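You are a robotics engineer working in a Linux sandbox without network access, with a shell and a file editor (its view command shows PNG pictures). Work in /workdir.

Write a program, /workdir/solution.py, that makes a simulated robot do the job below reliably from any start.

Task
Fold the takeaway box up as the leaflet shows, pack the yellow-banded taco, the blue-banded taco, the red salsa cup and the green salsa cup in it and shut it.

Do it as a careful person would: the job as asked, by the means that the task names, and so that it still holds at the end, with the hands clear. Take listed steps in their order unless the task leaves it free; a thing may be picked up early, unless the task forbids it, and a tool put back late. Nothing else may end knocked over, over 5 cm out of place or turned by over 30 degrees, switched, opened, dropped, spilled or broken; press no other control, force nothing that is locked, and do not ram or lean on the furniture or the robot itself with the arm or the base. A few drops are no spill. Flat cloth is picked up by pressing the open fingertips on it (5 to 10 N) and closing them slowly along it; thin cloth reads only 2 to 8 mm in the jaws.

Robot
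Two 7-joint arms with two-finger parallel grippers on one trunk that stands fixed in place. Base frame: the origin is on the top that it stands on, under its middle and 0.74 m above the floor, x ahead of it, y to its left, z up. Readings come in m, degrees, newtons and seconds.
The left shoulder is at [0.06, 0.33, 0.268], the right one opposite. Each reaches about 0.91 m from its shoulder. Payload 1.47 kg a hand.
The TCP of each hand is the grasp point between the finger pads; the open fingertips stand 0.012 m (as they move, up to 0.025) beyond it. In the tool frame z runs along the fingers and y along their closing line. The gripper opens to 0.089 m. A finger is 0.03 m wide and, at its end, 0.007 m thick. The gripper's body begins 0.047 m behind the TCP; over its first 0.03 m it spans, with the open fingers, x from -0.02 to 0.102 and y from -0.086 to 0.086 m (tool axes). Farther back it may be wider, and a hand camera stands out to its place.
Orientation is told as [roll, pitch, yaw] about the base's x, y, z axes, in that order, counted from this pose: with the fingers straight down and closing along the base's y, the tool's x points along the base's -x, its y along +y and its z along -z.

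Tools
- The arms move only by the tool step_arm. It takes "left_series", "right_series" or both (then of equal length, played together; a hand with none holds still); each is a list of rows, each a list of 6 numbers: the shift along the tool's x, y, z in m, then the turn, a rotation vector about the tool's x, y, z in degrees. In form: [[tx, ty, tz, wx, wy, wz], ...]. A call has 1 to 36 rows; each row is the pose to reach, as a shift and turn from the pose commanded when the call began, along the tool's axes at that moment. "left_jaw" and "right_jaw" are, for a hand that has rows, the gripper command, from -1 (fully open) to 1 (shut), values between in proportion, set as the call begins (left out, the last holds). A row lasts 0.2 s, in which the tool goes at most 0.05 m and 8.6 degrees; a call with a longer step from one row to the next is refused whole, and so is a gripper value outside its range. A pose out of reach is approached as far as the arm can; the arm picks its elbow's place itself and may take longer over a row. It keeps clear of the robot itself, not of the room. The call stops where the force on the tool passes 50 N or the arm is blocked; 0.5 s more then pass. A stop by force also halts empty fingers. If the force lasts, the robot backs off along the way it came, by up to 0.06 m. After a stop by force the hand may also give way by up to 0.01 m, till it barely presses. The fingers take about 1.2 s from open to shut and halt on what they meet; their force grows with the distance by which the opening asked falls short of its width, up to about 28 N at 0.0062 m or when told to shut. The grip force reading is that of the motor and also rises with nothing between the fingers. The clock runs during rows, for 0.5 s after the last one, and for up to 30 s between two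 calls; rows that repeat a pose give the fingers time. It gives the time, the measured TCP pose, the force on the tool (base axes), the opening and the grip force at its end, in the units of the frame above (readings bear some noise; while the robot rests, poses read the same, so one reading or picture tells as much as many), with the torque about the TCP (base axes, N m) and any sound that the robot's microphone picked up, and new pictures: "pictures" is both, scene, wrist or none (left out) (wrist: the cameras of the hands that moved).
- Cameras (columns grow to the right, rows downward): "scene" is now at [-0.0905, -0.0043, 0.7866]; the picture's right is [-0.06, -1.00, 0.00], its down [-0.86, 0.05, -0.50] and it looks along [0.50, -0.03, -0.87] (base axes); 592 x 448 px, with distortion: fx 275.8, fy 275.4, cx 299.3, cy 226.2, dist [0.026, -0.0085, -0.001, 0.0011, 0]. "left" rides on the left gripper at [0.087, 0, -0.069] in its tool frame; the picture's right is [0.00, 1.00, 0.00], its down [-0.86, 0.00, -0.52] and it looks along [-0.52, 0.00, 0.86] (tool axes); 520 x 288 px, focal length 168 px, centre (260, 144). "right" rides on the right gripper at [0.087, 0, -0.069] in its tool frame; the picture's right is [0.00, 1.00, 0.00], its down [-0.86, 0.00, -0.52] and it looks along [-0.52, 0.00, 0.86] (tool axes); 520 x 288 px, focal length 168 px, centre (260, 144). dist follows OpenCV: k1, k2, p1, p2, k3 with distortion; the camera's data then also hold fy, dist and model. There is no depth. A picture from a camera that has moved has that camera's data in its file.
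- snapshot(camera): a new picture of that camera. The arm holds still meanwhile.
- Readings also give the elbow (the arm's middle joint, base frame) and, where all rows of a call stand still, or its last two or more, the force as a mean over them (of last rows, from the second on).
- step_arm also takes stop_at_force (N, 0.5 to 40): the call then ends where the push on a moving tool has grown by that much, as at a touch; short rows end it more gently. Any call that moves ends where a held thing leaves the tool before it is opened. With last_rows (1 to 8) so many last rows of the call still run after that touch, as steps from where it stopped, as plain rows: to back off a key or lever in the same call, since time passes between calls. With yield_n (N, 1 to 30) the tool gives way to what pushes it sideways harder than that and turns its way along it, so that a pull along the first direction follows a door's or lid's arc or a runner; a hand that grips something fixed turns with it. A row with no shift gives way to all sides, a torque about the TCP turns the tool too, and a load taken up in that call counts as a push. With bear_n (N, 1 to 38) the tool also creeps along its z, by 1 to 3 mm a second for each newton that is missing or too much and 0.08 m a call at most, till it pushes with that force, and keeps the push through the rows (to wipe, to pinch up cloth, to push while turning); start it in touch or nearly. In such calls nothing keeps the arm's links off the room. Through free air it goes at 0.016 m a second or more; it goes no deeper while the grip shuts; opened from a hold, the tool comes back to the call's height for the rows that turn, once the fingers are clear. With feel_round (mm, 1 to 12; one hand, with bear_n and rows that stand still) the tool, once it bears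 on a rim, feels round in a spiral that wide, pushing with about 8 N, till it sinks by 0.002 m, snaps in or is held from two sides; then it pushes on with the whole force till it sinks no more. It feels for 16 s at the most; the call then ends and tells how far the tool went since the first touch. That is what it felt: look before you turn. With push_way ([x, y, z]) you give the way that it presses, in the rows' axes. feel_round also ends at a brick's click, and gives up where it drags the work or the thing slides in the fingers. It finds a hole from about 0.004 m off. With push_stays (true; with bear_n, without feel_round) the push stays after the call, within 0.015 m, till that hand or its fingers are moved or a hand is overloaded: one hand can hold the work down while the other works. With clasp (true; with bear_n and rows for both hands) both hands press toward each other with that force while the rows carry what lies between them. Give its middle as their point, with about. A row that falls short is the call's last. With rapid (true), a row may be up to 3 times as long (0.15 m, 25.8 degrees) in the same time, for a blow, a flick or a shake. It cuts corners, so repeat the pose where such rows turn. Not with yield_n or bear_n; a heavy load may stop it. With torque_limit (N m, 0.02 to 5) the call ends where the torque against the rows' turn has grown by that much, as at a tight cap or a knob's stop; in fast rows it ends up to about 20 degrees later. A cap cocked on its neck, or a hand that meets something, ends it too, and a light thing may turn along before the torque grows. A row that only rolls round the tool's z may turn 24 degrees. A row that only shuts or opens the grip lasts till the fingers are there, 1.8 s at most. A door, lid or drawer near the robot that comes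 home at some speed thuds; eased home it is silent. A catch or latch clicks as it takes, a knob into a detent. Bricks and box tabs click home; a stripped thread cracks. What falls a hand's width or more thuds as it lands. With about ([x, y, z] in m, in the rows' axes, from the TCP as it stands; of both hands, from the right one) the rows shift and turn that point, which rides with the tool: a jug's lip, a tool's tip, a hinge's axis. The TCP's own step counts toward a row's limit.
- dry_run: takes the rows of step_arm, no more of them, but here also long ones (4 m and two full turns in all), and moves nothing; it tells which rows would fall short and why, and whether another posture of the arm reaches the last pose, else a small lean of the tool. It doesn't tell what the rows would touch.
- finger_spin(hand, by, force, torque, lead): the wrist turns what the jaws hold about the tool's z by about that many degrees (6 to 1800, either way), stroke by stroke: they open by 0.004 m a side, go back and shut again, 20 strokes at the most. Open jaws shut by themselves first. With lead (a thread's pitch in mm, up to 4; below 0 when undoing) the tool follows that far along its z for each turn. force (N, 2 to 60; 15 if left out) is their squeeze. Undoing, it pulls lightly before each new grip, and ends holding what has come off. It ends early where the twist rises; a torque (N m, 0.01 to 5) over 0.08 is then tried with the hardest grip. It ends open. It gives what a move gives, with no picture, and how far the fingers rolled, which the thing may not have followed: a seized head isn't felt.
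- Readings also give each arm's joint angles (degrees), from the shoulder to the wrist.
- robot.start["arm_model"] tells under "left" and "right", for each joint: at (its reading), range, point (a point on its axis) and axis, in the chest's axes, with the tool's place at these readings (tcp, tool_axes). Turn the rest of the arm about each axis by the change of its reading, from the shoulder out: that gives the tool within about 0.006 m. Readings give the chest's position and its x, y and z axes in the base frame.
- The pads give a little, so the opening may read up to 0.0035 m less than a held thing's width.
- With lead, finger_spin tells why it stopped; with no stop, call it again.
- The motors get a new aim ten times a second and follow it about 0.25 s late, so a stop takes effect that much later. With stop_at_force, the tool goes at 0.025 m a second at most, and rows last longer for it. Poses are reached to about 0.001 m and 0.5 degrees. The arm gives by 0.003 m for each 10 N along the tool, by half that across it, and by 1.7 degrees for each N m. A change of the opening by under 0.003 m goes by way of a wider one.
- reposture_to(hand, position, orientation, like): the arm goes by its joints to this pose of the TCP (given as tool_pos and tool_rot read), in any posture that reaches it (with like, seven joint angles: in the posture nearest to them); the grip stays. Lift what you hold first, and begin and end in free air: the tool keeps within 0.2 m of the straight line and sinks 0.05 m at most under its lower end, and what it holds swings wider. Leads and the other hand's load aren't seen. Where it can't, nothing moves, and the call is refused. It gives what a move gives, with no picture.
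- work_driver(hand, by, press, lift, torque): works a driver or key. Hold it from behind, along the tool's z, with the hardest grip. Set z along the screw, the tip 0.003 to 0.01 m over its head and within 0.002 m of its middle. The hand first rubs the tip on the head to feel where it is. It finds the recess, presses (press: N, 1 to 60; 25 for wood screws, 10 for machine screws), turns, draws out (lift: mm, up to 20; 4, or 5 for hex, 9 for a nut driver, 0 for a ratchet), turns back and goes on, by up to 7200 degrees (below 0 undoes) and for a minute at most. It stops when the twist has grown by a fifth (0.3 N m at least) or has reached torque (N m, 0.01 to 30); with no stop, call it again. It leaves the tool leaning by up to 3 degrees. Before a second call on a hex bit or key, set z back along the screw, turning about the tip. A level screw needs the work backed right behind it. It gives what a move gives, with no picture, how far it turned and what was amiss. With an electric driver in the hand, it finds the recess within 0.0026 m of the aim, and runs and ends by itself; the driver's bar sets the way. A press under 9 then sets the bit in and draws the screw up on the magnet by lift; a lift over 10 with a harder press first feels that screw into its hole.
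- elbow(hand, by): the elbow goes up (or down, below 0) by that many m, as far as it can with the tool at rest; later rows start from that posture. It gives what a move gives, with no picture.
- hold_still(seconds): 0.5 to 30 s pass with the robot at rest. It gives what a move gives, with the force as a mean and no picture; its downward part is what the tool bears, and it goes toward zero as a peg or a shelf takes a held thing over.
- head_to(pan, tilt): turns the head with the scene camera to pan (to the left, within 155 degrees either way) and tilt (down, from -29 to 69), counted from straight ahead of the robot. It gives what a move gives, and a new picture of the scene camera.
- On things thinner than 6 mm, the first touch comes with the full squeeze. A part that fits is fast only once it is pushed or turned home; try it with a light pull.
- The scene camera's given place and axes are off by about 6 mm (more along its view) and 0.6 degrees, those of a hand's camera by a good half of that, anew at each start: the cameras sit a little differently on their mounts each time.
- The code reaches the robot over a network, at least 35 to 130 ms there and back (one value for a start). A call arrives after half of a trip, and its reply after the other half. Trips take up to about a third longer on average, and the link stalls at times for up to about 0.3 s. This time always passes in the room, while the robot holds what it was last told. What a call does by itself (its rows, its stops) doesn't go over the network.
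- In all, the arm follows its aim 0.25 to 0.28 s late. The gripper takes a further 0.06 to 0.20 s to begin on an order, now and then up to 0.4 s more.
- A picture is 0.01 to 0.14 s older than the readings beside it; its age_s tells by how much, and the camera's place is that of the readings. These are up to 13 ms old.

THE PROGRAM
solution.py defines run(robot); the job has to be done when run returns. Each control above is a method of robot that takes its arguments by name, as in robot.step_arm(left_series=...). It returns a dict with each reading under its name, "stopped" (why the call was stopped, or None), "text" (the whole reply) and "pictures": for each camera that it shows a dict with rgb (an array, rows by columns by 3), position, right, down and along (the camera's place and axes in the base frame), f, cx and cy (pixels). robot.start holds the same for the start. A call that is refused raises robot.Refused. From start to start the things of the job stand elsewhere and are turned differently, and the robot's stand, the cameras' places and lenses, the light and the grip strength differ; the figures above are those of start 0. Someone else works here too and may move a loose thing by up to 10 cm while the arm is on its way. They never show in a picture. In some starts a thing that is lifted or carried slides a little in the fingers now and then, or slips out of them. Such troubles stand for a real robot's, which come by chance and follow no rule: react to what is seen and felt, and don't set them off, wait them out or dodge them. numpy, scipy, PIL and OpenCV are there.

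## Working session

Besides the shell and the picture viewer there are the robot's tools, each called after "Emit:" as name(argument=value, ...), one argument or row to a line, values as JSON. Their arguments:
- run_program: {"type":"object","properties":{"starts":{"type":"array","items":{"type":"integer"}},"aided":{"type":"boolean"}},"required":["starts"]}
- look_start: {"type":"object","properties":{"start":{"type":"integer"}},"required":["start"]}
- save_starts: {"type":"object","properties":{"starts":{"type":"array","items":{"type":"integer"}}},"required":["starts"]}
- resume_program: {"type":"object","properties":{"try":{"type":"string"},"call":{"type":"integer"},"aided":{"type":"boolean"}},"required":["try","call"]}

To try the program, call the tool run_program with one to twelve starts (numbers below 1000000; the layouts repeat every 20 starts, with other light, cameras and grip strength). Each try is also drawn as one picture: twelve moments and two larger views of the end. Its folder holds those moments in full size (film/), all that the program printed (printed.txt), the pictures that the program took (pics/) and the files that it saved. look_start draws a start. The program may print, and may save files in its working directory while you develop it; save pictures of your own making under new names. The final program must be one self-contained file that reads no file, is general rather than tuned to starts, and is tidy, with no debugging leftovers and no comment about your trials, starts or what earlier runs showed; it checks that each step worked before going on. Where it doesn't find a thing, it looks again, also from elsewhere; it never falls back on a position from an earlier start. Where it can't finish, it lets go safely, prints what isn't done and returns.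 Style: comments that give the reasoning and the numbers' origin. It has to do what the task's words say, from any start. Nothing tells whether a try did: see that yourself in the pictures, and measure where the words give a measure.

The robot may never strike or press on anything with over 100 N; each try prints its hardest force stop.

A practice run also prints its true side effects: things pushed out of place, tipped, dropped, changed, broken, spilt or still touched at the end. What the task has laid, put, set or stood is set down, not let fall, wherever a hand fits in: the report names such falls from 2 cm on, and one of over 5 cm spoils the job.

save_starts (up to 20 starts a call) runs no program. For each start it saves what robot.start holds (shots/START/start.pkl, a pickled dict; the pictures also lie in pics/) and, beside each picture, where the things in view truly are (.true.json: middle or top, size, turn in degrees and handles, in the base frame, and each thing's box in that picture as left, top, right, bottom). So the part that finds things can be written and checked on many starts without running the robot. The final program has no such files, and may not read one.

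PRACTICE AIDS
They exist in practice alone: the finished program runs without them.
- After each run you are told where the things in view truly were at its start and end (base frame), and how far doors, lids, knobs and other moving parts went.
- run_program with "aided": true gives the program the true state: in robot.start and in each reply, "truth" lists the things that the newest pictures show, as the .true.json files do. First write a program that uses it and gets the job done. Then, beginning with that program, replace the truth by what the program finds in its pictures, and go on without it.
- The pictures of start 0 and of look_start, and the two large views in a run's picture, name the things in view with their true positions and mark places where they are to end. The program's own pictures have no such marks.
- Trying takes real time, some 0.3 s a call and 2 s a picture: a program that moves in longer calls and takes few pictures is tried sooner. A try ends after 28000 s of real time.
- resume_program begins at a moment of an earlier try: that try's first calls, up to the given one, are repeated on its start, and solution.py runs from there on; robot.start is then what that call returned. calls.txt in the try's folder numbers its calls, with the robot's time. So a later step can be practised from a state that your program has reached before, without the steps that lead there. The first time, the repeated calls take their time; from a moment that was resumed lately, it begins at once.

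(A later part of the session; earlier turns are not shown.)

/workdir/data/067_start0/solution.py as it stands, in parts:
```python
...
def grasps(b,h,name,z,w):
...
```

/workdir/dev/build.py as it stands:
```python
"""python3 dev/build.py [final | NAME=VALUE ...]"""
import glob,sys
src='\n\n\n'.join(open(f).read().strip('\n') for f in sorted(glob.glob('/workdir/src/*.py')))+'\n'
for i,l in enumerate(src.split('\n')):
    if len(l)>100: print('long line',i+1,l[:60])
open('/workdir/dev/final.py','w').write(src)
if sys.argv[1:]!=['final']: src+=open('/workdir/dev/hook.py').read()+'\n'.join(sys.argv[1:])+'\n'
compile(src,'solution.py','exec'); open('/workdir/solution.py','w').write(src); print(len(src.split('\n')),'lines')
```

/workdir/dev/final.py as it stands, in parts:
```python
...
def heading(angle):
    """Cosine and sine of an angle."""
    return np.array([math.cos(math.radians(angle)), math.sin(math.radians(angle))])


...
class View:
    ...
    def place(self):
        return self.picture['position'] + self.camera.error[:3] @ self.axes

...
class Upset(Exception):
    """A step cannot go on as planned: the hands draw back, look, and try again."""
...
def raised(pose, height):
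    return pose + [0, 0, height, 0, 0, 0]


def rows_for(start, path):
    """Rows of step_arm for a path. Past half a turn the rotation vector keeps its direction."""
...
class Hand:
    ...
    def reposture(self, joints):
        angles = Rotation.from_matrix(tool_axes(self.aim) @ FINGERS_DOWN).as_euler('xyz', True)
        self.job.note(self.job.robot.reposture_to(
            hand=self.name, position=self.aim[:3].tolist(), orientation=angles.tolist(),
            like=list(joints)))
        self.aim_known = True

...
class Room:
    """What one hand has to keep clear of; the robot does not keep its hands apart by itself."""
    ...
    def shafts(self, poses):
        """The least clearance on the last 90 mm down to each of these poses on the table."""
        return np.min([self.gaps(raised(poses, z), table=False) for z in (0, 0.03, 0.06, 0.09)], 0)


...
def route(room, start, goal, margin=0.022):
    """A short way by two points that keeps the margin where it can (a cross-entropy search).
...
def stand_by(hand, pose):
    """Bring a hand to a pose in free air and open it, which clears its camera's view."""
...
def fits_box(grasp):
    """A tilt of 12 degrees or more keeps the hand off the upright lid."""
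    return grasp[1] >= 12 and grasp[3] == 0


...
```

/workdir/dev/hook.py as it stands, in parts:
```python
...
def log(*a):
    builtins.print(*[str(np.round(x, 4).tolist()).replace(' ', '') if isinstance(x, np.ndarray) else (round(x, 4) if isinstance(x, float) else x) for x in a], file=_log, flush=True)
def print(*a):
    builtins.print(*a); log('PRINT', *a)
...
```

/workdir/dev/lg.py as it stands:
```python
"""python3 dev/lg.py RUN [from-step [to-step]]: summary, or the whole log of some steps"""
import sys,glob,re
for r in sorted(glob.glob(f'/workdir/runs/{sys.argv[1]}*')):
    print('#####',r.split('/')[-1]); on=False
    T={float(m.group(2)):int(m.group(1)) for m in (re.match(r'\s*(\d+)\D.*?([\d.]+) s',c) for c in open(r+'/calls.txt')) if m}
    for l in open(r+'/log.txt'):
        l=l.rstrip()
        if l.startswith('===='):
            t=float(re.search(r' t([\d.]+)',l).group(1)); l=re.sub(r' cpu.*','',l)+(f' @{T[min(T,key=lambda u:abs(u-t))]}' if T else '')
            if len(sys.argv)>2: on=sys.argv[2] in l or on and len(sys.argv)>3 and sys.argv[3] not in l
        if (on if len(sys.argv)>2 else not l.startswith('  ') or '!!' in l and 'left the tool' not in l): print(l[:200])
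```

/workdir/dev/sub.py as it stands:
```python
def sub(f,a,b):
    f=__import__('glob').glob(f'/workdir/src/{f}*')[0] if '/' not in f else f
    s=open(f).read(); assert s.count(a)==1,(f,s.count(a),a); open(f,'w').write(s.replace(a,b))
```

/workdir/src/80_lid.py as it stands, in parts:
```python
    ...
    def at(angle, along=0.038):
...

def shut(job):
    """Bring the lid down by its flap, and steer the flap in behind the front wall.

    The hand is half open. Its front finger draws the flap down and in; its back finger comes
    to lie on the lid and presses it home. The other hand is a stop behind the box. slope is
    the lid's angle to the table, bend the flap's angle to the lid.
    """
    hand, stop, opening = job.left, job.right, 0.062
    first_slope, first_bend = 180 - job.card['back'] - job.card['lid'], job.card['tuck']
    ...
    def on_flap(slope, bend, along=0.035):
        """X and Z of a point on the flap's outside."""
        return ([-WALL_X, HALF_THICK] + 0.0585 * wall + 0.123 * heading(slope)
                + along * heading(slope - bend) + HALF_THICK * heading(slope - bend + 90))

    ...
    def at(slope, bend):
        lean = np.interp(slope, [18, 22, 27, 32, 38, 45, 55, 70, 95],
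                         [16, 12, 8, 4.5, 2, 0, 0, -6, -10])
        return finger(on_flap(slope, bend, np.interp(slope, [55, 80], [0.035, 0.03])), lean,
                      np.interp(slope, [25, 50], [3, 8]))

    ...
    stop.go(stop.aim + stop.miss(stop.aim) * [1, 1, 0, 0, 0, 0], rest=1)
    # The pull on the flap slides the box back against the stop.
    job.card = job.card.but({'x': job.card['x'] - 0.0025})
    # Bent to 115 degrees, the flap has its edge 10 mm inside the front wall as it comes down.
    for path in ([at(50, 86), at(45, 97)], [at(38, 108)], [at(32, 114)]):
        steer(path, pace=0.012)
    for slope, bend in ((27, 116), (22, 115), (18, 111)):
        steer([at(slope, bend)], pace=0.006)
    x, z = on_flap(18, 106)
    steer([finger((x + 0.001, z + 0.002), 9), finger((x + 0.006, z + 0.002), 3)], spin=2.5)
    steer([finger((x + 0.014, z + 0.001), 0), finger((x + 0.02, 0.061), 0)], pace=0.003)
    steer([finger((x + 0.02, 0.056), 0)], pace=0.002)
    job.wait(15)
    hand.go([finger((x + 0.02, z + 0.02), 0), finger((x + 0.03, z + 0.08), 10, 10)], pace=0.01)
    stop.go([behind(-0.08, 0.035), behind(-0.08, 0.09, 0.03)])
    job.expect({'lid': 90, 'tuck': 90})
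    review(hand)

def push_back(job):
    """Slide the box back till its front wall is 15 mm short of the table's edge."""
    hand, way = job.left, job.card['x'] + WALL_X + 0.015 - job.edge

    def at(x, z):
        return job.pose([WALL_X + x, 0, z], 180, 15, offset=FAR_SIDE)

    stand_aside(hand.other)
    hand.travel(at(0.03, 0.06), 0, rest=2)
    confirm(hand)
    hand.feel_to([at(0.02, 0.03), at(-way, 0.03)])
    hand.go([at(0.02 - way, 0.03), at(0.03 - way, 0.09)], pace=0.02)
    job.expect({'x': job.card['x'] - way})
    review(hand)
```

View /tmp/a.png

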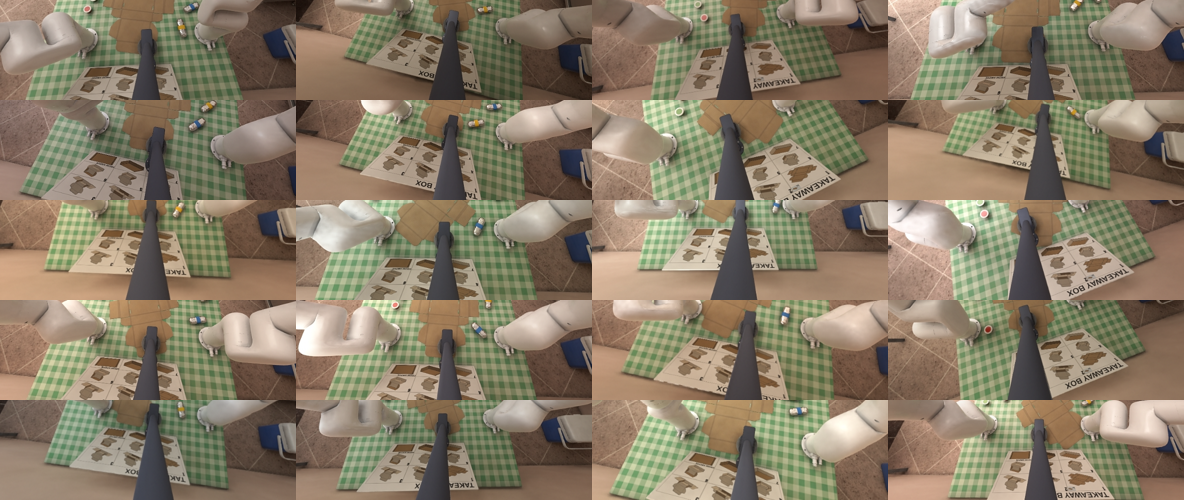

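```bash
cd /workdir && cp -r src dev/src_089 && python3 - <<'E'
import sys; sys.path.insert(0,'dev')
from sub import sub
sub('40','''            middles[..., 2] + (0.01 if table else 1)])
''','''            # The leaflet's board leans back by 34 degrees from just behind the post.
            (middles[..., ::2] + [0.075, 0]) @ heading(34),
            middles[..., 2] + (0.01 if table else 1)])
''')
sub('30','''raise Upset(f'the {self.name} hand was stopped: {reply["stopped"]}')''','''raise Upset(reply['stopped'])''')
sub('50','''def review(first):''','''def take_stance(job):
    """Bring both hands well out, with the elbows up and no joint near its limit."""
    # The hand that is farther over on the other's side clears the middle first.
    for hand in sorted(job.hands.values(), key=lambda hand: hand.side * hand.aim[1]):
        stand_by(hand, np.array([0.40, 0.28 * hand.side, 0.26, 180 * hand.side, 0, 0]))
        hand.reposture([0, 0, 0, 120, 0, 70, 0])


def review(first):''')
sub('50','''    # The hand that is farther over on the other's side clears the middle first.
    for hand in sorted(job.hands.values(), key=lambda hand: hand.side * hand.aim[1]):
        stand_by(hand, np.array([0.40, 0.28 * hand.side, 0.26, 180 * hand.side, 0, 0]))
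        hand.reposture([0, 0, 0, 120, 0, 70, 0])  # elbow up, and no joint near its limit
    job.robot.head_to''','''    take_stance(job)
    job.robot.head_to''')
sub('50','''        self.clicks = 0
''','''        self.clicks = 0  # heard since a side wall was last checked
''')
sub('60','''    clicks, s = job.clicks, hand.side
''','''    s = hand.side
''')
sub('60','''    review(hand)
    # Unless its tabs hold it, the wall springs open by tens of degrees.
    if job.card[f'{hand.name} outer'] > 83:
        job.tabs[hand.name] += max(job.clicks - clicks, 1)
''','''    review(hand)
    clicks, job.clicks = job.clicks, 0
    # Unless its tabs hold it, the wall springs open by tens of degrees.
    if job.card[f'{hand.name} outer'] > 83:
        job.tabs[hand.name] += max(clicks, 1)
''')
sub('90','''                if job.edge is not None:
                    review(job.left)''','''                if job.edge is not None:
                    take_stance(job)  # a retry may need another posture than the arm drifted into
                    review(job.left)''')
E
python3 dev/build.py; grep -h 'heard' runs/08[89]*/log.txt | sort | uniq -c
cat > dev/gt.py <<'E'
"""grasp choice for logged places, with and without the board"""
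import sys; sys.path.insert(0,'/workdir/dev')
import re,glob,numpy as np
def load(path):
    ns={}; exec(compile('\n'.join(open(f).read() for f in sorted(glob.glob(path+'/*.py'))),path,'exec'),ns); return ns
def choose(ns,name,place):
    class J: pass
    job=J(); job.card=ns['Card']({'x':.34,'front':90,'back':86,**{f'{s} {k}':v for s in ('left','right') for k,v in ns['LOCKED_SIDE'].items()}}); job.food={name:place}; job.hands={}
    class H(ns['Hand']):
        width=.089
        def __init__(s,n): s.job,s.name,s.side=job,n,ns['SIDE'][n]; s.shoulder=np.array([.06,.33*s.side,.268]); s.aim=ns['watch_pose'](s)
        def reaches(s,p): s.last=p[-1]; return True
        def go(s,*a,**k): pass
    for n in ('left','right'): job.hands[n]=H(n)
    h=job.hands['left' if place[1]>0 else 'right']; ns['route']=lambda r,a,b:[b]
    g=ns['go_over'](h,name); return g,h,job
old,new=load('/workdir/dev/src_089'),load('/workdir/src')
seen=set()
for f in sorted(glob.glob('/workdir/runs/08[289]*/log.txt')):
    for m in re.finditer(r'GRASP (\w+) (\[.*?\]) (\[.*?\])',open(f).read()):
        p=np.r_[eval(m.group(2)),0][:4]; name=[n for n in new['TACOS']+new['CUPS'] if n.startswith(m.group(1))][0]
        key=(name,round(p[0],2),round(p[1],2))
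        if p[0]>.15 or key in seen: continue
        seen.add(key)
        go,ho,_=choose(old,name,p); gn,hn,job=choose(new,name,p)
        R=new['Room'](hn,new['food_width'](name)+.024,skip=name); a,b=R.shafts(np.array([ho.last,hn.last]))
        if np.abs(go-gn).max()>0 or b<.015: print(f.split('/')[-2],name[:3],p[:3],'ran',m.group(3),'old',go,round(a,3),'new',gn,round(b,3))
E
python3 dev/gt.py
```

```text
2155 lines
     48    !! step_arm ['heard: click, click']
082_start10 blu [  0.054  -0.223 -24.   ] ran [-24.0,-38.0,0.0,-0.028] old [156.  28.  -8.   0.] -0.002 new [156.  28.  -8.   0.] -0.002
082_start9 blu [  0.076  -0.185 -27.   ] ran [153.0,28.0,0.0,0.0] old [153.  28.   0.   0.] 0.01 new [153.  28.   0.   0.] 0.01
088_start8 yel [  0.04   -0.163 -26.   ] ran [154.0,28.0,0.0,0.0] old [154.  28.   0.   0.] 0.008 new [154.  20.   0.   0.] 0.016
089_start209 blu [  0.077  -0.186 -27.   ] ran [153.0,28.0,0.0,0.0] old [153.  28.   0.   0.] 0.009 new [153.  28.   0.   0.] 0.009
089_start210 blu [  0.055  -0.225 -23.   ] ran [-23.0,-50.0,0.0,-0.028] old [157.  28.  -8.   0.] -0.004 new [157.  28.  -8.   0.] -0.004
```

```bash
cd /workdir && python3 - <<'E'
import re
src=open('dev/gt.py').read().split('seen=set()')[0]
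exec(src)
import itertools
ns=new; name=ns['TACOS'][1]; p=np.array([.055,-.225,-23,0])
g,h,job=choose(ns,name,p)
ways=np.array(list(itertools.product((p[2],p[2]+180),ns['TILTS'],(0,-8,8,-15,15),(0,-.028,.028))),float)
poses=np.array([ns['grasp_pose'](h,name,ns['foot_of'](job,p),*w) for w in ways])
gaps=ns['Room'](h,.063,skip=name).shafts(poses)
go,ho,_=choose(old,name,p); gaps0=old['Room'](ho,.063,skip=name).shafts(poses)
costs=np.abs(ways)@[0,1,3,500]+2000*np.maximum(.03-gaps,0)+.05*np.abs(poses[:,3]+180)+[0 if ns['fits_box'](w) else 60 for w in ways]
for i in range(12):
    b=costs.argmin(); print(ways[b],round(costs[b]),gaps[b].round(3),gaps0[b].round(3),poses[b].round(2))
    costs+=60*np.exp(-(((poses-poses[b])[:,3:]/[25,15,15])**2).sum(1))
E
grep -B8 'GRASP blu \[0.055' runs/089_start210/log.txt | cut -c1-260;  grep -B8 'GRASP blu \[0.054' runs/082_start10/log.txt | cut -c1-260
```

```text
[157.  28.  -8.   0.] 129 -0.004 -0.004 [  0.05  -0.22   0.03 -23.   -22.65  18.3 ]
[-2.3e+01 -3.8e+01  0.0e+00 -2.8e-02] 143 0.015 0.015 [ 2.000e-02 -2.100e-01  3.000e-02 -2.030e+02 -3.498e+01  1.485e+01]
[-23.    -25.      8.     -0.028] 176 0.015 0.015 [ 2.000e-02 -2.100e-01  3.000e-02 -2.030e+02 -1.989e+01  1.713e+01]
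[157.  20. -15.   0.] 176 -0.003 -0.003 [  0.05  -0.22   0.04 -23.   -12.55  21.62]
[157.  28.   0.   0.] 193 -0.018 -0.018 [  0.05  -0.22   0.03 -23.   -25.77  10.94]
[-23.  28.  15.   0.] 198 -0.032 -0.032 [ 7.000e-02 -2.200e-01  4.000e-02 -2.030e+02  3.164e+01  2.870e+00]
[-23. -50.   0.   0.] 211 -0.003 -0.003 [ 4.000e-02 -2.200e-01  3.000e-02 -2.030e+02 -4.603e+01  1.954e+01]
[-2.3e+01 -3.8e+01  1.5e+01 -2.8e-02] 227 0.024 0.024 [ 2.000e-02 -2.000e-01  4.000e-02 -2.030e+02 -2.912e+01  2.866e+01]
[-23.    -12.     15.     -0.028] 230 -0.006 -0.006 [ 3.00e-02 -2.10e-01  3.00e-02 -2.03e+02 -5.19e+00  1.85e+01]
[157.  12. -15.   0.] 236 -0.022 -0.022 [  0.05  -0.22   0.03 -23.    -5.19  18.5 ]
[-23.  12.  15.   0.] 242 -0.05 -0.05 [ 6.000e-02 -2.200e-01  3.000e-02 -2.030e+02  1.691e+01  9.120e+00]
[157.  28.  15.   0.] 248 -0.039 -0.039 [  0.04  -0.23   0.04 -23.   -31.64  -2.87]
FOOD yelIN[-1,-42,17]y1t0 blu[2,0]y1 red[2,-2] gre[0,-2]
==== pack the blue-banded taco t913.5 cpu83 real964
  stand_by:3T t916 L[55,232,180] e[0,1,0] F[0,0,0] w88.6 g0 
   !! dry_run ["right hand would fall short: row 14, 15 (row 14: the arm would meet the robot's body; short by 0.006 m and 7.0 degrees; no clear posture reaches the last pose from here)"]
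   !! dry_run ["right hand would fall short: row 5 (row 5: the arm would meet the robot's body; short by 0.06 m and 0.0 degrees; another posture of the arm reaches the last pose)"]
   !! dry_run ["right hand would fall short: row 5 (row 5: the arm would meet the robot's body; short by 0.008 m and 0.0 degrees; another posture of the arm reaches the last pose)"]
   !! dry_run ["right hand would fall short: row 14, 15 (row 14: the arm would meet the robot's body; short by 0.004 m and 5.0 degrees; no clear posture reaches the last pose from here; it does with the tool turned by [-26.0, 10.0, -10.0] degre
  go_over:26 t928 R[-314,-221,107] e[0,0,-1] F[0,0,0] w62.8 g0 
GRASP blu [0.055,-0.225,-23.0,0.0] [-23.0,-50.0,0.0,-0.028]
  stand_by:3T t743 L[60,150,181] e[0,0,1] F[0,0,0] w89.0 g0 
REVIEW t742.6 at[0.344,-0.000,0] err[1.5,0.7,0.1] fit0.93 front=90 back=85 LO=90 LR=89 LI=91 LFE=90 LBE=90 RO=90 RR=89/81 RI=91/98 RFE=90 RBE=90
  joints [18,-5,-1,129,21,68,52] [32,-5,-16,129,19,68,53]
FOOD yelIN[-5,-41,17]y-0t0 blu[1,2]y0 red[2,-2] gre[1,-1]
==== pack the blue-banded taco t742.6 cpu61 real770
  stand_by:3T t746 L[60,230,180] e[0,0,0] F[0,0,0] w89.0 g0 
   !! dry_run ["right hand would fall short: row 16, 17 (row 16: the arm would meet the robot's body; short by 0.004 m and 5.0 degrees; no clear posture reaches the last pose from here)"]
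  go_over:22 t752 R[-316,-210,107] e[1,0,1] F[-1,-1,0] w62.7 g0 
GRASP blu [0.054,-0.223,-24.0] [-24.0,-38.0,0.0,-0.028]
```

```bash
cd /workdir && grep -n 'reaches(' src/*.py dev/hook.py && python3 - <<'E'
import sys; sys.path.insert(0,'dev')
from sub import sub
sub('30','''    def reaches(self, path):
        text = self.job.robot.dry_run(**{f'{self.name}_series': rows_for(self.aim, path)})['text']
        return 'fall short' not in text
''','''    def dry_run(self, path):
        return self.job.robot.dry_run(**{f'{self.name}_series': rows_for(self.aim, path)})['text']
''')
sub('70','''    costs = (np.abs(grasps) @ [0, -1 if place[3] else 1, 3, 500] + 2000 * np.maximum(0.03 - gaps, 0)
             + 0.05 * np.abs(poses[:, 3] - 180 * hand.side)
             + [0 if fits_box(grasp) else 60 for grasp in grasps])
    for _ in range(12):
        best = costs.argmin()
        path = route(Room(hand, opening), hand.aim, raised(poses[best], 0.09))
        if hand.reaches(path + [poses[best]]):
            hand.go(path, opening, rest=2)
            return grasps[best]
        # Grasps within some 15 degrees of this one are likely to fail too.
        costs += 60 * np.exp(-(((poses - poses[best])[:, 3:] / [25, 15, 15]) ** 2).sum(1))
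''','''    costs = (np.abs(grasps) @ [0, -1 if place[3] else 1, 3, 500]
             + 2000 * np.maximum(0.03 - gaps, 0) + 20000 * np.maximum(-gaps, 0)
             + 0.05 * np.abs(poses[:, 3] - 180 * hand.side)
             + [0 if fits_box(grasp) else 60 for grasp in grasps])
    for _ in range(16):
        best = costs.argmin()
        path = route(Room(hand, opening), hand.aim, raised(poses[best], 0.09))
        verdict = hand.dry_run(path + [poses[best]])
        if 'fall short' not in verdict:
            hand.go(path, opening, rest=2)
            return grasps[best]
        # Grasps within some 15 degrees are likely to fail too, unless only the way there was bad.
        alike = np.exp(-(((poses - poses[best])[:, 3:] / [25, 15, 15]) ** 2).sum(1))
        costs += alike * (15 if 'another posture' in verdict else 60)
''')
sub('40','''    dice = np.random.default_rng(0)
''','')
sub('40','dice.standard_normal','room.hand.job.dice.standard_normal')
sub('50','''        self.clicks = 0  #''','''        self.dice = np.random.default_rng(0)  # so that a second try takes another way
        self.clicks = 0  #''')
E
python3 dev/build.py; sed -i 's/def reaches(s,p): s.last=p\[-1\]; return True/def reaches(s,p): s.last=p[-1]; return True\n        def dry_run(s,p): s.last=p[-1]; return ""/' dev/gt.py; python3 dev/gt.py; grep -n '0.011\b' /dev/null; grep -n "  !! dry_run" runs/08[89]*/log.txt | sed -E 's/.*runs\///; s/log.txt//' | cut -c1-200 | grep -v start210
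```

```text
src/30_hands.py:156:    def reaches(self, path):
src/70_food.py:74:        if hand.reaches(path + [poses[best]]):
2157 lines
082_start10 blu [  0.054  -0.223 -24.   ] ran [-24.0,-38.0,0.0,-0.028] old [156.  28.  -8.   0.] -0.002 new [156.  28. -15.   0.] 0.002
082_start9 blu [  0.076  -0.185 -27.   ] ran [153.0,28.0,0.0,0.0] old [153.  28.   0.   0.] 0.01 new [153.  28.   0.   0.] 0.01
088_start8 yel [  0.04   -0.163 -26.   ] ran [154.0,28.0,0.0,0.0] old [154.  28.   0.   0.] 0.008 new [154.  20.   0.   0.] 0.016
089_start209 blu [  0.077  -0.186 -27.   ] ran [153.0,28.0,0.0,0.0] old [153.  28.   0.   0.] 0.009 new [153.  28.   0.   0.] 0.009
089_start210 blu [  0.055  -0.225 -23.   ] ran [-23.0,-50.0,0.0,-0.028] old [157.  28.  -8.   0.] -0.004 new [-2.3e+01 -3.8e+01  0.0e+00 -2.8e-02] 0.015
089_start212/:301:   !! dry_run ["right hand would fall short: row 12 (row 12: the arm would meet the robot's body; short by 0.056 m and 0.0 degrees; no clear posture reaches the last pose from here; 
```

```bash
cd /workdir && grep -l 'MOVED' runs/*/log.txt | tr '\n' ' '; echo; grep -H -B3 -E 'PRINT.*(left the tool|slipped)' runs/0[7-8]*/log.txt | grep -E 'put_in|put_aside|pick_up|set_down|!!' | sed -E 's/.*runs\///; s/log.txt.//; s/: the held.*//' | cut -c1-140
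```

```text
runs/082_start10/log.txt 
073_start11/   !! step_arm ['stopped in row 8 (left hand)
073_start19/   !! step_arm ['stopped in row 10 (left hand)
082_start16/   !! step_arm ['stopped in row 16 (right hand)
082_start16/  put_in:10T t759 R[-20,-160,33] e[0,0,0] F[0,0,0] w36.2 g0 
082_start5/   !! step_arm ['stopped in row 14 (right hand)
082_start5/  put_in:10T t803 R[-60,-215,46] e[0,0,0] F[-1,0,1] w36.4 g0 
082_start5/   !! step_arm ['stopped in row 13 (left hand)
082_start5/  put_in:10T t934 L[-20,157,38] e[0,0,0] F[1,0,5] w39.9 g0 
088_start19/   !! step_arm ['stopped in row 10 (right hand)
088_start19/  put_in:10T t811 R[-19,-243,31] e[0,0,0] F[0,0,0] w35.8 g0 
088_start5/   !! step_arm ['stopped in row 10 (right hand)
088_start5/  put_in:10T t774 R[-21,-218,33] e[0,0,0] F[0,0,0] w35.4 g0 
```

```bash
cd /workdir && grep -B4 -A6 'MOVED' runs/082_start10/log.txt | cut -c1-170; for r in 082_start16 082_start5 088_start19 088_start5; do echo $r; grep -B7 -A1 -E '!!.*row 1[0-9].*left the tool' runs/$r/log.txt | grep -E 'pick_up|put_in' | cut -c1-100; done; grep -H 'is gone\|stay in one' runs/0[78]*/printed.txt | cut -c1-140
```

```text
  joints [23,-5,-7,129,20,68,52] [67,-8,-49,129,15,66,57]
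FOOD yelIN[-5,-60,17]y-1t0 bluIN[-4,-21,17]y-1t0 redIN[-31,42,18]y-20t0 greIN[19,41,18]y-2t0
==== fold the left wing in t916.0 cpu79 real941
  take_flap:1T t921 R[-89,-54,256] e[0,1,0] F[0,0,0] w39.5 g0 
MOVED t920.7 at[0.353,0.002,-4] err[9.8,0.6,-3.7] fit0.91 front=90 back=84 LO=90 LR=89 LI=91 LFE=90 LBE=90 RO=90 RR=89/81 RI=91 RFE=90 RBE=90
PRINT While trying to fold the left wing in: the box has been moved.
  stand_by:3T t926 R[67,-143,169] e[1,0,0] F[0,0,0] w39.5 g0 
  stand_by:6J t928 R[70,-146,179] e[0,0,-1] F[0,0,0] w88.4 g0 
REVIEW t928.5 at[0.344,0.001,0] err[1.5,0.4,0.0] fit0.94 front=90 back=84 LO=90 LR=89 LI=91 LFE=90 LBE=90 RO=90 RR=89/81 RI=91/98 RFE=90 RBE=90
  joints [23,-5,-7,129,20,68,52] [65,-5,-48,127,17,68,54]
FOOD yelIN[-5,-59,17]y-1t0 bluIN[-3,-20,17]y-1t0 redIN[-30,43,18]y-20t0 greIN[20,42,18]y-2t0
082_start16
  pick_up:10J t752 R[-110,-318,14] e[0,0,1] F[0,0,0] w39.0 g7 
  pick_up:13 t753 R[-111,-319,33] e[-1,-1,0] F[0,0,-1] w38.3 g5 
  put_in:10T t759 R[-20,-160,33] e[0,0,0] F[0,0,0] w36.2 g0 
082_start5
  pick_up:10J t797 R[-133,-249,13] e[0,-1,0] F[0,0,1] w39.1 g6 
  pick_up:13 t798 R[-132,-249,32] e[0,-1,-1] F[0,0,-1] w37.9 g5 
  put_in:10T t803 R[-60,-215,46] e[0,0,0] F[-1,0,1] w36.4 g0 
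  pick_up:10J t927 L[-35,470,15] e[1,-2,0] F[0,0,0] w45.1 g16 
  pick_up:13 t929 L[-35,471,34] e[1,0,-1] F[0,0,0] w45.1 g16 
  put_in:10T t934 L[-20,157,38] e[0,0,0] F[1,0,5] w39.9 g0 
088_start19
  pick_up:12J t805 R[-21,-321,5] e[-2,3,1] F[0,0,0] w38.3 g5 
  pick_up:15 t806 R[-22,-324,24] e[-2,0,0] F[0,0,-1] w38.3 g5 
  put_in:10T t811 R[-19,-243,31] e[0,0,0] F[0,0,0] w35.8 g0 
088_start5
  pick_up:12J t767 R[-62,-384,8] e[-1,0,0] F[0,0,0] w38.0 g5 
  pick_up:15 t769 R[-61,-384,27] e[0,0,0] F[0,0,-1] w38.0 g5 
  put_in:10T t774 R[-21,-218,33] e[0,0,0] F[0,0,0] w35.4 g0 
runs/073_start11/printed.txt:While trying to pack the red salsa cup: the red salsa cup is gone.
runs/073_start11/printed.txt:While trying to pack the red salsa cup: the red salsa cup is gone.
runs/073_start11/printed.txt:While trying to pack the red salsa cup: the red salsa cup is gone.
runs/073_start5/printed.txt:While trying to pack the green salsa cup: the green salsa cup is gone.
runs/073_start5/printed.txt:While trying to pack the green salsa cup: the green salsa cup is gone.
runs/073_start5/printed.txt:While trying to pack the green salsa cup: the green salsa cup is gone.
runs/073_start5/printed.txt:While trying to pack the green salsa cup: the green salsa cup is gone.
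runs/082_start14/printed.txt:While trying to pack the green salsa cup: the green salsa cup is gone.
runs/088_start11/printed.txt:While trying to pack the blue-banded taco: the blue-banded taco is gone.
runs/088_start2/printed.txt:While trying to pack the yellow-banded taco: the yellow-banded taco is gone.
```

```bash
cd /workdir && python3 dev/lg.py 089_start220 | grep '====' | tail -12; python3 dev/lg.py 089_start220 'shut the lid' | cut -c1-150
python3 - <<'E'
import sys; sys.path.insert(0,'dev')
from sub import sub
sub('80','''    def at(slope, bend):
        lean =''','''    def at(slope, bend):
        # After a try that has failed, lid and flap rest part of the way along already.
        slope, bend = min(slope, first_slope), max(bend, first_bend - 5)
        lean =''')
E
cat > dev/exp_shut.py <<'E'
# first try: the flap is not drawn in, so it comes down outside the front wall
import inspect
_src = open('/workdir/src/80_lid.py').read()
_src = _src[_src.index('def shut'):_src.index('def push_back')].replace('def shut', 'def bad_shut')
_src = _src.replace('max(bend, first_bend - 5)', 'min(max(bend, first_bend - 5), LIMIT)').replace('x, z = on_flap(18, 106)', 'x, z = on_flap(18, LIMIT)')
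exec(_src)
good_shut = shut; tries = []
def shut(job):
    tries.append(1)
    (bad_shut if len(tries) == 1 else good_shut)(job)
E
python3 dev/build.py "STATE='089_start220'" "WATCH=('shut',)" "LIMIT=85"; cat dev/exp_shut.py >> solution.py
```

```text
==== lock one side wall t516.6 @227
==== lock the other side wall t602.9 @270
==== pack the yellow-banded taco t674.8 @308
==== pack the blue-banded taco t745.8 @351
==== make room for the cups t785.0 @375
==== pack the red salsa cup t805.3 @389
==== pack the green salsa cup t843.1 @414
==== fold the left wing in t882.6 @441
==== fold the right wing in t930.6 @460
==== crease the flap and the lid t981.0 @477
==== shut the lid t1031.8 @497
==== bring the box back from the table's edge t1107.6 @532
##### 089_start220
==== shut the lid t1031.8 @497
  stand_by:3T t1035 R[65,-230,182] e[2,-1,2] F[0,0,0] w88.8 g0
  shut:37T t1038 L[-11,11,221] e[1,-1,-2] F[0,0,0] w61.9 g0
  shut:39 t1040 L[-13,13,182] e[-1,1,0] F[0,0,0] w61.9 g0
  shut:42 t1042 L[1,12,171] e[1,1,0] F[0,0,0] w61.9 g0
  shut:42 t1043 L[3,11,162] e[0,0,1] F[0,0,1] w61.9 g0
  shut:42 t1045 L[11,12,152] e[0,0,1] F[0,-1,1] w61.9 g1
  shut:44T t1054 R[-95,-19,32] e[0,0,0] F[0,0,0] w49.9 g0
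  shut:45 t1055 R[-82,-11,25] e[-1,0,1] F[-1,0,-1] w49.9 g0
  shut:46 t1056 R[-80,-11,25] e[-1,1,0] F[-3,-1,1] w49.9 g0
  shut:51 t1058 L[16,12,120] e[1,0,0] F[2,0,2] w62.6 g1
  shut:51 t1059 L[16,13,107] e[1,1,2] F[3,0,3] w63.0 g2
  shut:51 t1060 L[17,13,94] e[1,2,1] F[3,0,2] w63.0 g1
  shut:53 t1062 L[18,12,87] e[1,1,1] F[2,2,4] w63.3 g3
  shut:53 t1063 L[20,11,79] e[0,0,1] F[2,0,5] w63.5 g3
  shut:53 t1064 L[22,11,73] e[-1,-1,1] F[0,-1,3] w63.5 g4
  shut:55 t1067 L[31,12,70] e[-1,-1,2] F[-2,2,8] w64.6 g9
   !! step_arm ['stopped in row 7 (left hand): the held thing left the tool; the commanded pose is now the measured one']
  shut:56 t1069 R[-77,-12,25] e[0,0,0] F[0,0,-1] w49.9 g0
  shut:56 t1070 L[48,13,62] e[1,0,1] F[0,-1,0] w61.4 g0
  shut:56 t1070 L[48,13,62] e[1,0,1] F[0,-1,0] w61.4 g0
  shut:57 t1072 L[47,12,58] e[2,0,2] F[0,3,5] w61.3 g1
  shut:59 t1090 L[56,13,149] e[0,0,1] F[1,-1,-1] w61.4 g0
  shut:60 t1091 R[-94,-30,87] e[1,-1,0] F[1,0,0] w49.9 g0
  stand_by:3T t1094 L[56,149,172] e[0,1,0] F[0,0,0] w61.4 g0
  stand_by:6J t1096 L[58,151,180] e[0,0,0] F[0,0,0] w88.7 g0
  stand_by:3T t1104 R[59,-146,169] e[0,0,-1] F[0,0,0] w49.9 g0
  stand_by:6J t1108 R[62,-149,180] e[0,0,0] F[0,0,0] w88.7 g0
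REVIEW t1107.6 at[0.353,0.000,-1] err[1.0,0.3,-0.1] fit0.98 front=89 back=93 lid=87/91 tuck=85/89 LO=90 LR=89 LI=91 LFE=90 LBE=90 LW=99/95 RO=90 RR=89
  joints [1,-5,15,129,22,69,51] [24,-6,-8,130,20,68,52]
FOOD yelIN[-4,-58,17]y0t0 bluIN[-1,-18,17]y0t0 redIN[-25,43,18]y50t0 greIN[22,43,18]y-81t0
2161 lines
```

Emit:
resume_program(
  try="089_start220",
  call=497,
  aided=true,
)

```text
start 220: the program ran to its end; ended at 1213 s after 199 calls; force stops 0; side effects: none; picture: runs/090_start220/film.png
truly, at the start (base frame, m): takeaway box middle [0.277, 0.038, 0.002], turned 80.0 degrees; yellow-banded taco middle [0.093, -0.197, 0.014], turned 5.0 degrees; takeaway box inside top [0.273, 0.039, 0.003], turned 80.0 degrees; blue-banded taco middle [0.212, -0.279, 0.014], turned 111.0 degrees; red salsa cup middle [0.233, 0.344, 0.015], turned 48.0 degrees; green salsa cup middle [0.306, 0.318, 0.015], turned -81.0 degrees; takeaway box left front ear middle [0.345, -0.099, 0.002], turned to -0.0 degrees (shut 90.0, open 0.0); takeaway box right inner wall middle [0.31, 0.227, 0.002], turned to 0.0 degrees (shut 90.0, open 0.0); takeaway box front wall middle [0.368, 0.022, 0.002], turned to 0.0 degrees (shut 90.0, open 0.0); takeaway box right wall top middle [0.305, 0.196, 0.002], turned to 0.0 degrees (shut 90.0, open 0.0); takeaway box left outer wall middle [0.254, -0.087, 0.002], turned to 0.0 degrees (shut 90.0, open 0.0); takeaway box right outer wall middle [0.299, 0.164, 0.002], turned to 0.0 degrees (shut 90.0, open 0.0); takeaway box left wall top middle [0.248, -0.119, 0.002], turned to 0.0 degrees (shut 90.0, open 0.0); takeaway box right front ear middle [0.389, 0.144, 0.002], turned to -0.0 degrees (shut 90.0, open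 0.0); takeaway box left inner wall middle [0.243, -0.15, 0.002], turned to 0.0 degrees (shut 90.0, open 0.0); takeaway box right back ear middle [0.208, 0.176, 0.002], turned to 0.0 degrees (shut 90.0, open 0.0)
truly, at the end (base frame, m): blue-banded taco middle [0.321, -0.179, 0.014], turned 176.0 degrees; takeaway box left wall top middle [0.326, -0.1, 0.06], turned to 85.3 degrees (shut 90.0, open 0.0); takeaway box right wall top middle [0.328, 0.091, 0.059], turned to 91.2 degrees (shut 90.0, open 0.0); takeaway box left lid wing middle [0.326, -0.089, 0.036], turned to 96.2 degrees (shut 90.0, open 0.0); takeaway box left outer wall middle [0.326, -0.103, 0.031], turned to 89.5 degrees (shut 90.0, open 0.0); takeaway box right lid wing middle [0.329, 0.081, 0.036], turned to 93.1 degrees (shut 90.0, open 0.0); takeaway box right outer wall middle [0.328, 0.094, 0.031], turned to 89.5 degrees (shut 90.0, open 0.0); takeaway box left inner wall middle [0.326, -0.096, 0.032], turned to 93.9 degrees (shut 90.0, open 0.0); takeaway box right inner wall middle [0.328, 0.087, 0.031], turned to 88.1 degrees (shut 90.0, open 0.0); takeaway box lid middle [0.327, -0.005, 0.057], turned to 90.8 degrees (shut 90.0, open 0.0); takeaway box front wall middle [0.391, -0.005, 0.03], turned to 89.1 degrees (shut 90.0, open 0.0); takeaway box back wall middle [0.264, -0.004, 0.031], turned to 91.3 degrees (shut 90.0, open 0.0)
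truly, parts that move: takeaway box left front ear turns from 90 (shut) to 0 (open) degrees: -0 at the start, -48.6 to 135.3 on the way, 89.6 at the end; takeaway box right inner wall turns from 90 (shut) to 0 (open) degrees: 0 at the start, -1.1 to 107.5 on the way, 88.1 at the end; takeaway box front wall turns from 90 (shut) to 0 (open) degrees: 0 at the start, 0 to 151.9 on the way, 89.1 at the end; takeaway box right wall top turns from 90 (shut) to 0 (open) degrees: 0 at the start, 0 to 98.2 on the way, 91.2 at the end; takeaway box left outer wall turns from 90 (shut) to 0 (open) degrees: 0 at the start, 0 to 90.4 on the way, 89.5 at the end; takeaway box right outer wall turns from 90 (shut) to 0 (open) degrees: 0 at the start, -0.1 to 90.4 on the way, 89.5 at the end; takeaway box left wall top turns from 90 (shut) to 0 (open) degrees: 0 at the start, 0 to 94.9 on the way, 85.3 at the end; takeaway box right front ear turns from 90 (shut) to 0 (open) degrees: -0 at the start, -48.6 to 149.4 on the way, 89.6 at the end
The box is folded, packed and shut.
```

```bash
cd /workdir && grep -v -E 'joints|stand_by' runs/090_start220/log.txt | sed -E "s/'(LO|LR|LI|RO|RR|RI|LFE|LBE|RFE|RBE)': [0-9]+,? ?//g; s/ (LO|LR|LI|RO|RR|RI|LFE|LBE|RFE|RBE)=[0-9\/]+//g; s/'//g" | paste -sd' ' | sed -E 's/ +truth/ ::/g; s/  (shut|bad_shut)/\n\1/g; s/ (REVIEW|====|PRINT|FOOD)/\n\1/g' | cut -c1-210
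```

```text
RESTORE /workdir/runs/089_start220/state.pkl 1.5224 shut the lid
REVIEW t1030.3 at[0.341,-0.005,-1] err[1.4,0.1,-0.2] fit0.97 front=88 back=91 lid=26 tuck=47 LW=99/93 RW=98
FOOD yelIN[-1,-39,17]y3t0 bluIN[-17,-174,14]y-3t0 redIN[-26,49,18]y50t0 greIN[23,49,18]y-79t0
==== shut the lid t1030.3 cpu3 real775 
bad_shut:39T t1036 L[-8,11,220] e[1,-1,-2] F[0,0,0] w62.0 g0 :: {tuck: 50, lid: 24, LW: 93, RW: 96, back: 91, front: 89, } box[-1, 0, 2] crease[-10, 172] edge[39, 185] 
bad_shut:41 t1039 L[-11,13,182] e[-2,1,0] F[0,0,0] w62.0 g0 :: {tuck: 53, lid: 24, LW: 93, RW: 96, back: 91, front: 89, } box[-1, 0, 2] crease[-10, 172] edge[40, 183] 
bad_shut:44 t1041 L[3,12,171] e[1,1,1] F[0,0,0] w62.0 g0 :: {tuck: 56, lid: 30, LW: 93, RW: 96, front: 89, back: 91, } box[-1, 0, 2] crease[1, 166] edge[52, 170] 
bad_shut:44 t1042 L[4,12,162] e[0,0,1] F[1,0,1] w62.0 g1 :: {tuck: 68, lid: 31, LW: 93, RW: 96, front: 89, back: 91, } box[-1, 0, 2] crease[3, 165] edge[53, 157] 
bad_shut:44 t1044 L[11,12,152] e[0,0,1] F[1,-1,1] w62.0 g1 :: {tuck: 72, lid: 35, LW: 93, RW: 96, front: 89, back: 91, } box[-1, 0, 2] crease[10, 160] edge[58, 143] 
bad_shut:46T t1054 R[-95,-21,32] e[0,-1,0] F[0,-1,0] w50.0 g0 :: {tuck: 72, back: 91, lid: 35, LW: 93, RW: 96, front: 89, } box[-1, 0, 2] crease[10, 160] edge[58, 143] 
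bad_shut:47 t1055 R[-82,-11,25] e[-1,0,0] F[0,-1,0] w50.0 g0 :: {back: 91, tuck: 72, lid: 35, LW: 93, front: 89} box[-1, 0, 2] crease[10, 160] edge[58, 143] 
bad_shut:48 t1056 R[-80,-12,25] e[-1,0,0] F[-1,0,0] w50.0 g0 :: {back: 91, tuck: 73, lid: 35, LW: 93, front: 89} box[0, 0, 2] crease[11, 160] edge[59, 143] 
bad_shut:53 t1058 L[22,12,126] e[1,0,0] F[1,1,2] w62.3 g1 :: {back: 91, tuck: 87, lid: 44, LW: 93, front: 89, } box[2, 0, 2] crease[28, 147] edge[66, 112] 
bad_shut:53 t1060 L[28,12,113] e[0,1,1] F[2,0,2] w62.3 g1 :: {back: 91, tuck: 88, lid: 50, LW: 93, front: 89, } box[2, 0, 2] crease[37, 137] edge[70, 98] 
bad_shut:53 t1061 L[32,13,101] e[0,1,0] F[2,0,2] w62.3 g1 :: {back: 91, tuck: 88, lid: 56, LW: 93, front: 89, } box[2, 0, 2] crease[44, 126] edge[73, 83] 
bad_shut:55 t1063 L[36,11,92] e[0,0,1] F[2,1,1] w62.3 g1 :: {back: 91, tuck: 87, lid: 61, front: 89, LW: 93, } box[1, 0, 2] crease[49, 117] edge[75, 73] 
bad_shut:55 t1065 L[38,12,82] e[0,0,0] F[2,0,3] w63.3 g2 :: {back: 91, tuck: 88, lid: 66, front: 89, LW: 93, } box[1, 0, 2] crease[54, 107] edge[76, 60] 
bad_shut:55 t1067 L[40,12,76] e[0,-1,0] F[1,0,2] w63.3 g2 :: {back: 91, tuck: 87, lid: 70, front: 89, LW: 93, } box[1, 0, 2] crease[57, 98] edge[76, 50] 
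bad_shut:57 t1069 L[44,12,70] e[-1,-1,0] F[0,-1,2] w62.0 g1 :: {back: 91, tuck: 59, lid: 80, front: 89, LW: 93, } box[2, 0, 2] crease[62, 77] edge[95, 38] 
bad_shut:58 t1072 L[58,12,65] e[0,-1,3] F[-2,0,7] w62.6 g2 :: {back: 91, tuck: 48, lid: 86, front: 90, LW: 93, } box[12, 0, 2] crease[74, 66] edge[110, 29] 
bad_shut:59 t1074 L[58,12,63] e[0,0,6] F[-4,3,15] w64.1 g6 :: {back: 91, tuck: 39, lid: 86, front: 90, LW: 93, } box[12, 0, 2] crease[74, 64] edge[115, 33] 
bad_shut:61 t1093 L[69,12,153] e[0,0,1] F[0,0,0] w62.0 g0 :: {back: 91, tuck: 50, lid: 55, LW: 93, front: 91, } box[13, 0, 2] crease[53, 129] edge[103, 116] 
bad_shut:62 t1095 R[-92,-32,87] e[2,-2,0] F[0,0,1] w50.0 g0 :: {tuck: 50, back: 91, lid: 55, LW: 93, front: 91, } box[13, 0, 2] crease[53, 129] edge[103, 116]
REVIEW t1109.8 at[0.353,-0.004,-1] err[0.6,0.8,-0.0] fit0.98 front=88 back=93 lid=53 tuck=50 LW=99/93 RW=98
FOOD yelIN[-2,-40,17]y3t0 bluIN[-29,-175,14]y-3t0 redIN[-26,51,18]y50t0 greIN[22,51,18]y-79t0 
shut:39T t1115 L[43,13,166] e[0,1,1] F[0,0,0] w61.7 g0 :: {tuck: 50, lid: 55, LW: 93, RW: 96, front: 91, back: 91, } box[-1, -1, 2] crease[39, 129] edge[89, 116] 
shut:41 t1118 L[43,13,126] e[0,1,0] F[0,0,0] w61.7 g0 :: {tuck: 50, lid: 55, LW: 93, front: 91, RW: 96, back: 91, } box[-1, -1, 2] crease[39, 129] edge[89, 116] 
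shut:44 t1120 L[41,12,117] e[0,1,0] F[0,0,0] w61.7 g0 :: {tuck: 58, lid: 56, LW: 93, front: 91, RW: 96, back: 91} box[-2, -1, 2] crease[40, 128] edge[87, 106] 
shut:44 t1121 L[39,12,112] e[0,1,-1] F[0,0,0] w61.7 g0 :: {tuck: 60, lid: 57, LW: 93, front: 91, RW: 96, back: 91} box[-4, -1, 2] crease[39, 124] edge[85, 100] 
shut:44 t1123 L[37,12,108] e[1,1,-1] F[0,0,0] w61.7 g0 :: {tuck: 61, lid: 59, LW: 93, front: 91, RW: 96, back: 91, } box[-7, -1, 2] crease[38, 122] edge[82, 95] 
shut:46T t1133 R[-96,-18,32] e[-2,1,0] F[-1,0,0] w49.9 g0 :: {tuck: 61, back: 91, lid: 59, LW: 93, front: 91, RW: 96, } box[-7, -1, 2] crease[38, 122] edge[83, 96] 
shut:47 t1135 R[-82,-12,24] e[-1,0,-1] F[-1,0,0] w49.9 g0 :: {back: 91, tuck: 65, lid: 59, LW: 93, front: 91, } box[-3, -1, 2] crease[42, 122] edge[85, 93] 
shut:48 t1136 R[-80,-12,24] e[-1,0,0] F[-3,0,1] w49.9 g0 :: {back: 91, tuck: 67, lid: 59, LW: 93, front: 91, } box[-2, 0, 2] crease[44, 122] edge[85, 91] 
shut:53 t1138 L[27,12,100] e[2,0,-1] F[4,0,1] w62.7 g2 R[-78,-12,24] e[-1,0,0] F[-3,0,1] w49.9 g0 :: {back: 91, tuck: 95, lid: 58, LW: 93, front: 90, } box[1, 0, 2] crease[46, 123] edge[68, 76] 
shut:53 t1139 L[20,11,98] e[3,0,1] F[4,1,2] w62.7 g3 R[-78,-12,24] e[-1,0,0] F[-4,0,1] w49.9 g0 :: {back: 91, tuck: 108, lid: 58, LW: 93, front: 90, } box[1, 0, 2] crease[44, 124] edge[56, 74] 
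shut:53 t1141 L[17,11,93] e[2,-1,0] F[5,0,2] w62.7 g3 R[-79,-12,24] e[-2,0,0] F[-4,0,1] w49.9 g0 :: {back: 91, tuck: 116, lid: 61, LW: 93, front: 90, } box[1, 0, 3] crease[46, 121] edge[48, 70] 
shut:55 t1142 L[18,12,86] e[3,-1,1] F[5,0,2] w62.7 g3 R[-79,-11,24] e[-2,0,0] F[-4,0,1] w49.9 g0 :: {back: 91, lid: 64, tuck: 120, LW: 93, front: 90, } box[1, 0, 2] crease[51, 111] edge[46, 60] 
shut:55 t1144 L[20,12,79] e[2,-1,1] F[5,0,1] w62.7 g3 R[-79,-11,24] e[-2,0,0] F[-4,0,1] w49.9 g0 :: {back: 91, lid: 69, tuck: 120, front: 90, LW: 93, } box[0, 0, 2] crease[55, 101] edge[45, 50] 
shut:55 t1146 L[23,13,72] e[1,0,1] F[4,0,1] w62.7 g2 R[-79,-11,24] e[-2,0,0] F[-4,0,1] w49.9 g1 :: {back: 91, tuck: 116, lid: 73, front: 90, LW: 93, } box[1, 0, 2] crease[58, 93] edge[48, 42] 
shut:57 t1149 L[30,11,69] e[0,-1,2] F[0,1,5] w63.9 g8 :: {back: 91, lid: 78, tuck: 103, front: 90, LW: 93, } box[2, -1, 2] crease[62, 82] edge[60, 31]    !! step_arm [stopped in row 7 (left hand): the held thin
shut:58 t1152 R[-77,-12,24] e[0,0,0] F[0,1,0] w49.9 g0 :: {back: 91, lid: 87, tuck: 92, front: 89, LW: 93, } box[10, 0, 2] crease[71, 63] edge[71, 12] 
shut:58 t1154 L[46,12,62] e[0,-1,1] F[-2,0,2] w62.2 g1 :: {back: 91, lid: 88, tuck: 92, front: 89, LW: 93, } box[13, -1, 2] crease[75, 61] edge[74, 10] 
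shut:58 t1154 L[46,12,62] e[0,-1,1] F[-2,0,2] w62.2 g1 :: {back: 91, lid: 88, tuck: 92, front: 89, LW: 93, } box[13, -1, 2] crease[75, 61] edge[74, 10] 
shut:59 t1156 L[47,11,59] e[2,-1,3] F[-1,1,5] w62.5 g3 :: {back: 91, lid: 91, tuck: 89, front: 89, LW: 93, } box[13, -1, 2] crease[75, 55] edge[74, 4] 
shut:61 t1174 L[56,13,149] e[0,0,1] F[0,0,0] w61.3 g0 :: {back: 91, lid: 91, LW: 93, front: 89, tuck: 89, } box[12, -1, 2] crease[74, 55] edge[73, 4] 
shut:62 t1176 R[-93,-29,89] e[2,0,2] F[0,-1,0] w49.9 g0 :: {back: 91, lid: 91, front: 89, tuck: 89, LW: 93, } box[12, -1, 2] crease[74, 55] edge[73, 4]
REVIEW t1192.6 at[0.363,-0.004,-1] err[1.1,1.1,0.1] fit0.97 front=89 back=93 lid=89 tuck=85/89 LW=99/93 RW=98
FOOD bluIN[-40,-175,14]y-3t0
==== bring the box back from the tables edge t1192.6 cpu15 real1000   push_back:8T t1198 L[110,1,56] e[1,1,0] F[1,0,0] w0.0 g21    push_back:10F t1203 L[44,1,29] e[1,1,3] F[0,0,0] w0.0 g21    push_back:11 t1205
REVIEW t1212.2 at[0.328,-0.004,-1] err[0.9,0.9,-0.2] fit0.97 front=89 back=91 lid=87/91 tuck=83 LW=99/93 RW=98
FOOD bluIN[-5,-175,14]y-3t0
PRINT The box is folded, packed and shut. END cpu16 real1016
```

```bash
cd /workdir && python3 dev/build.py
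```

```text
2159 lines
```

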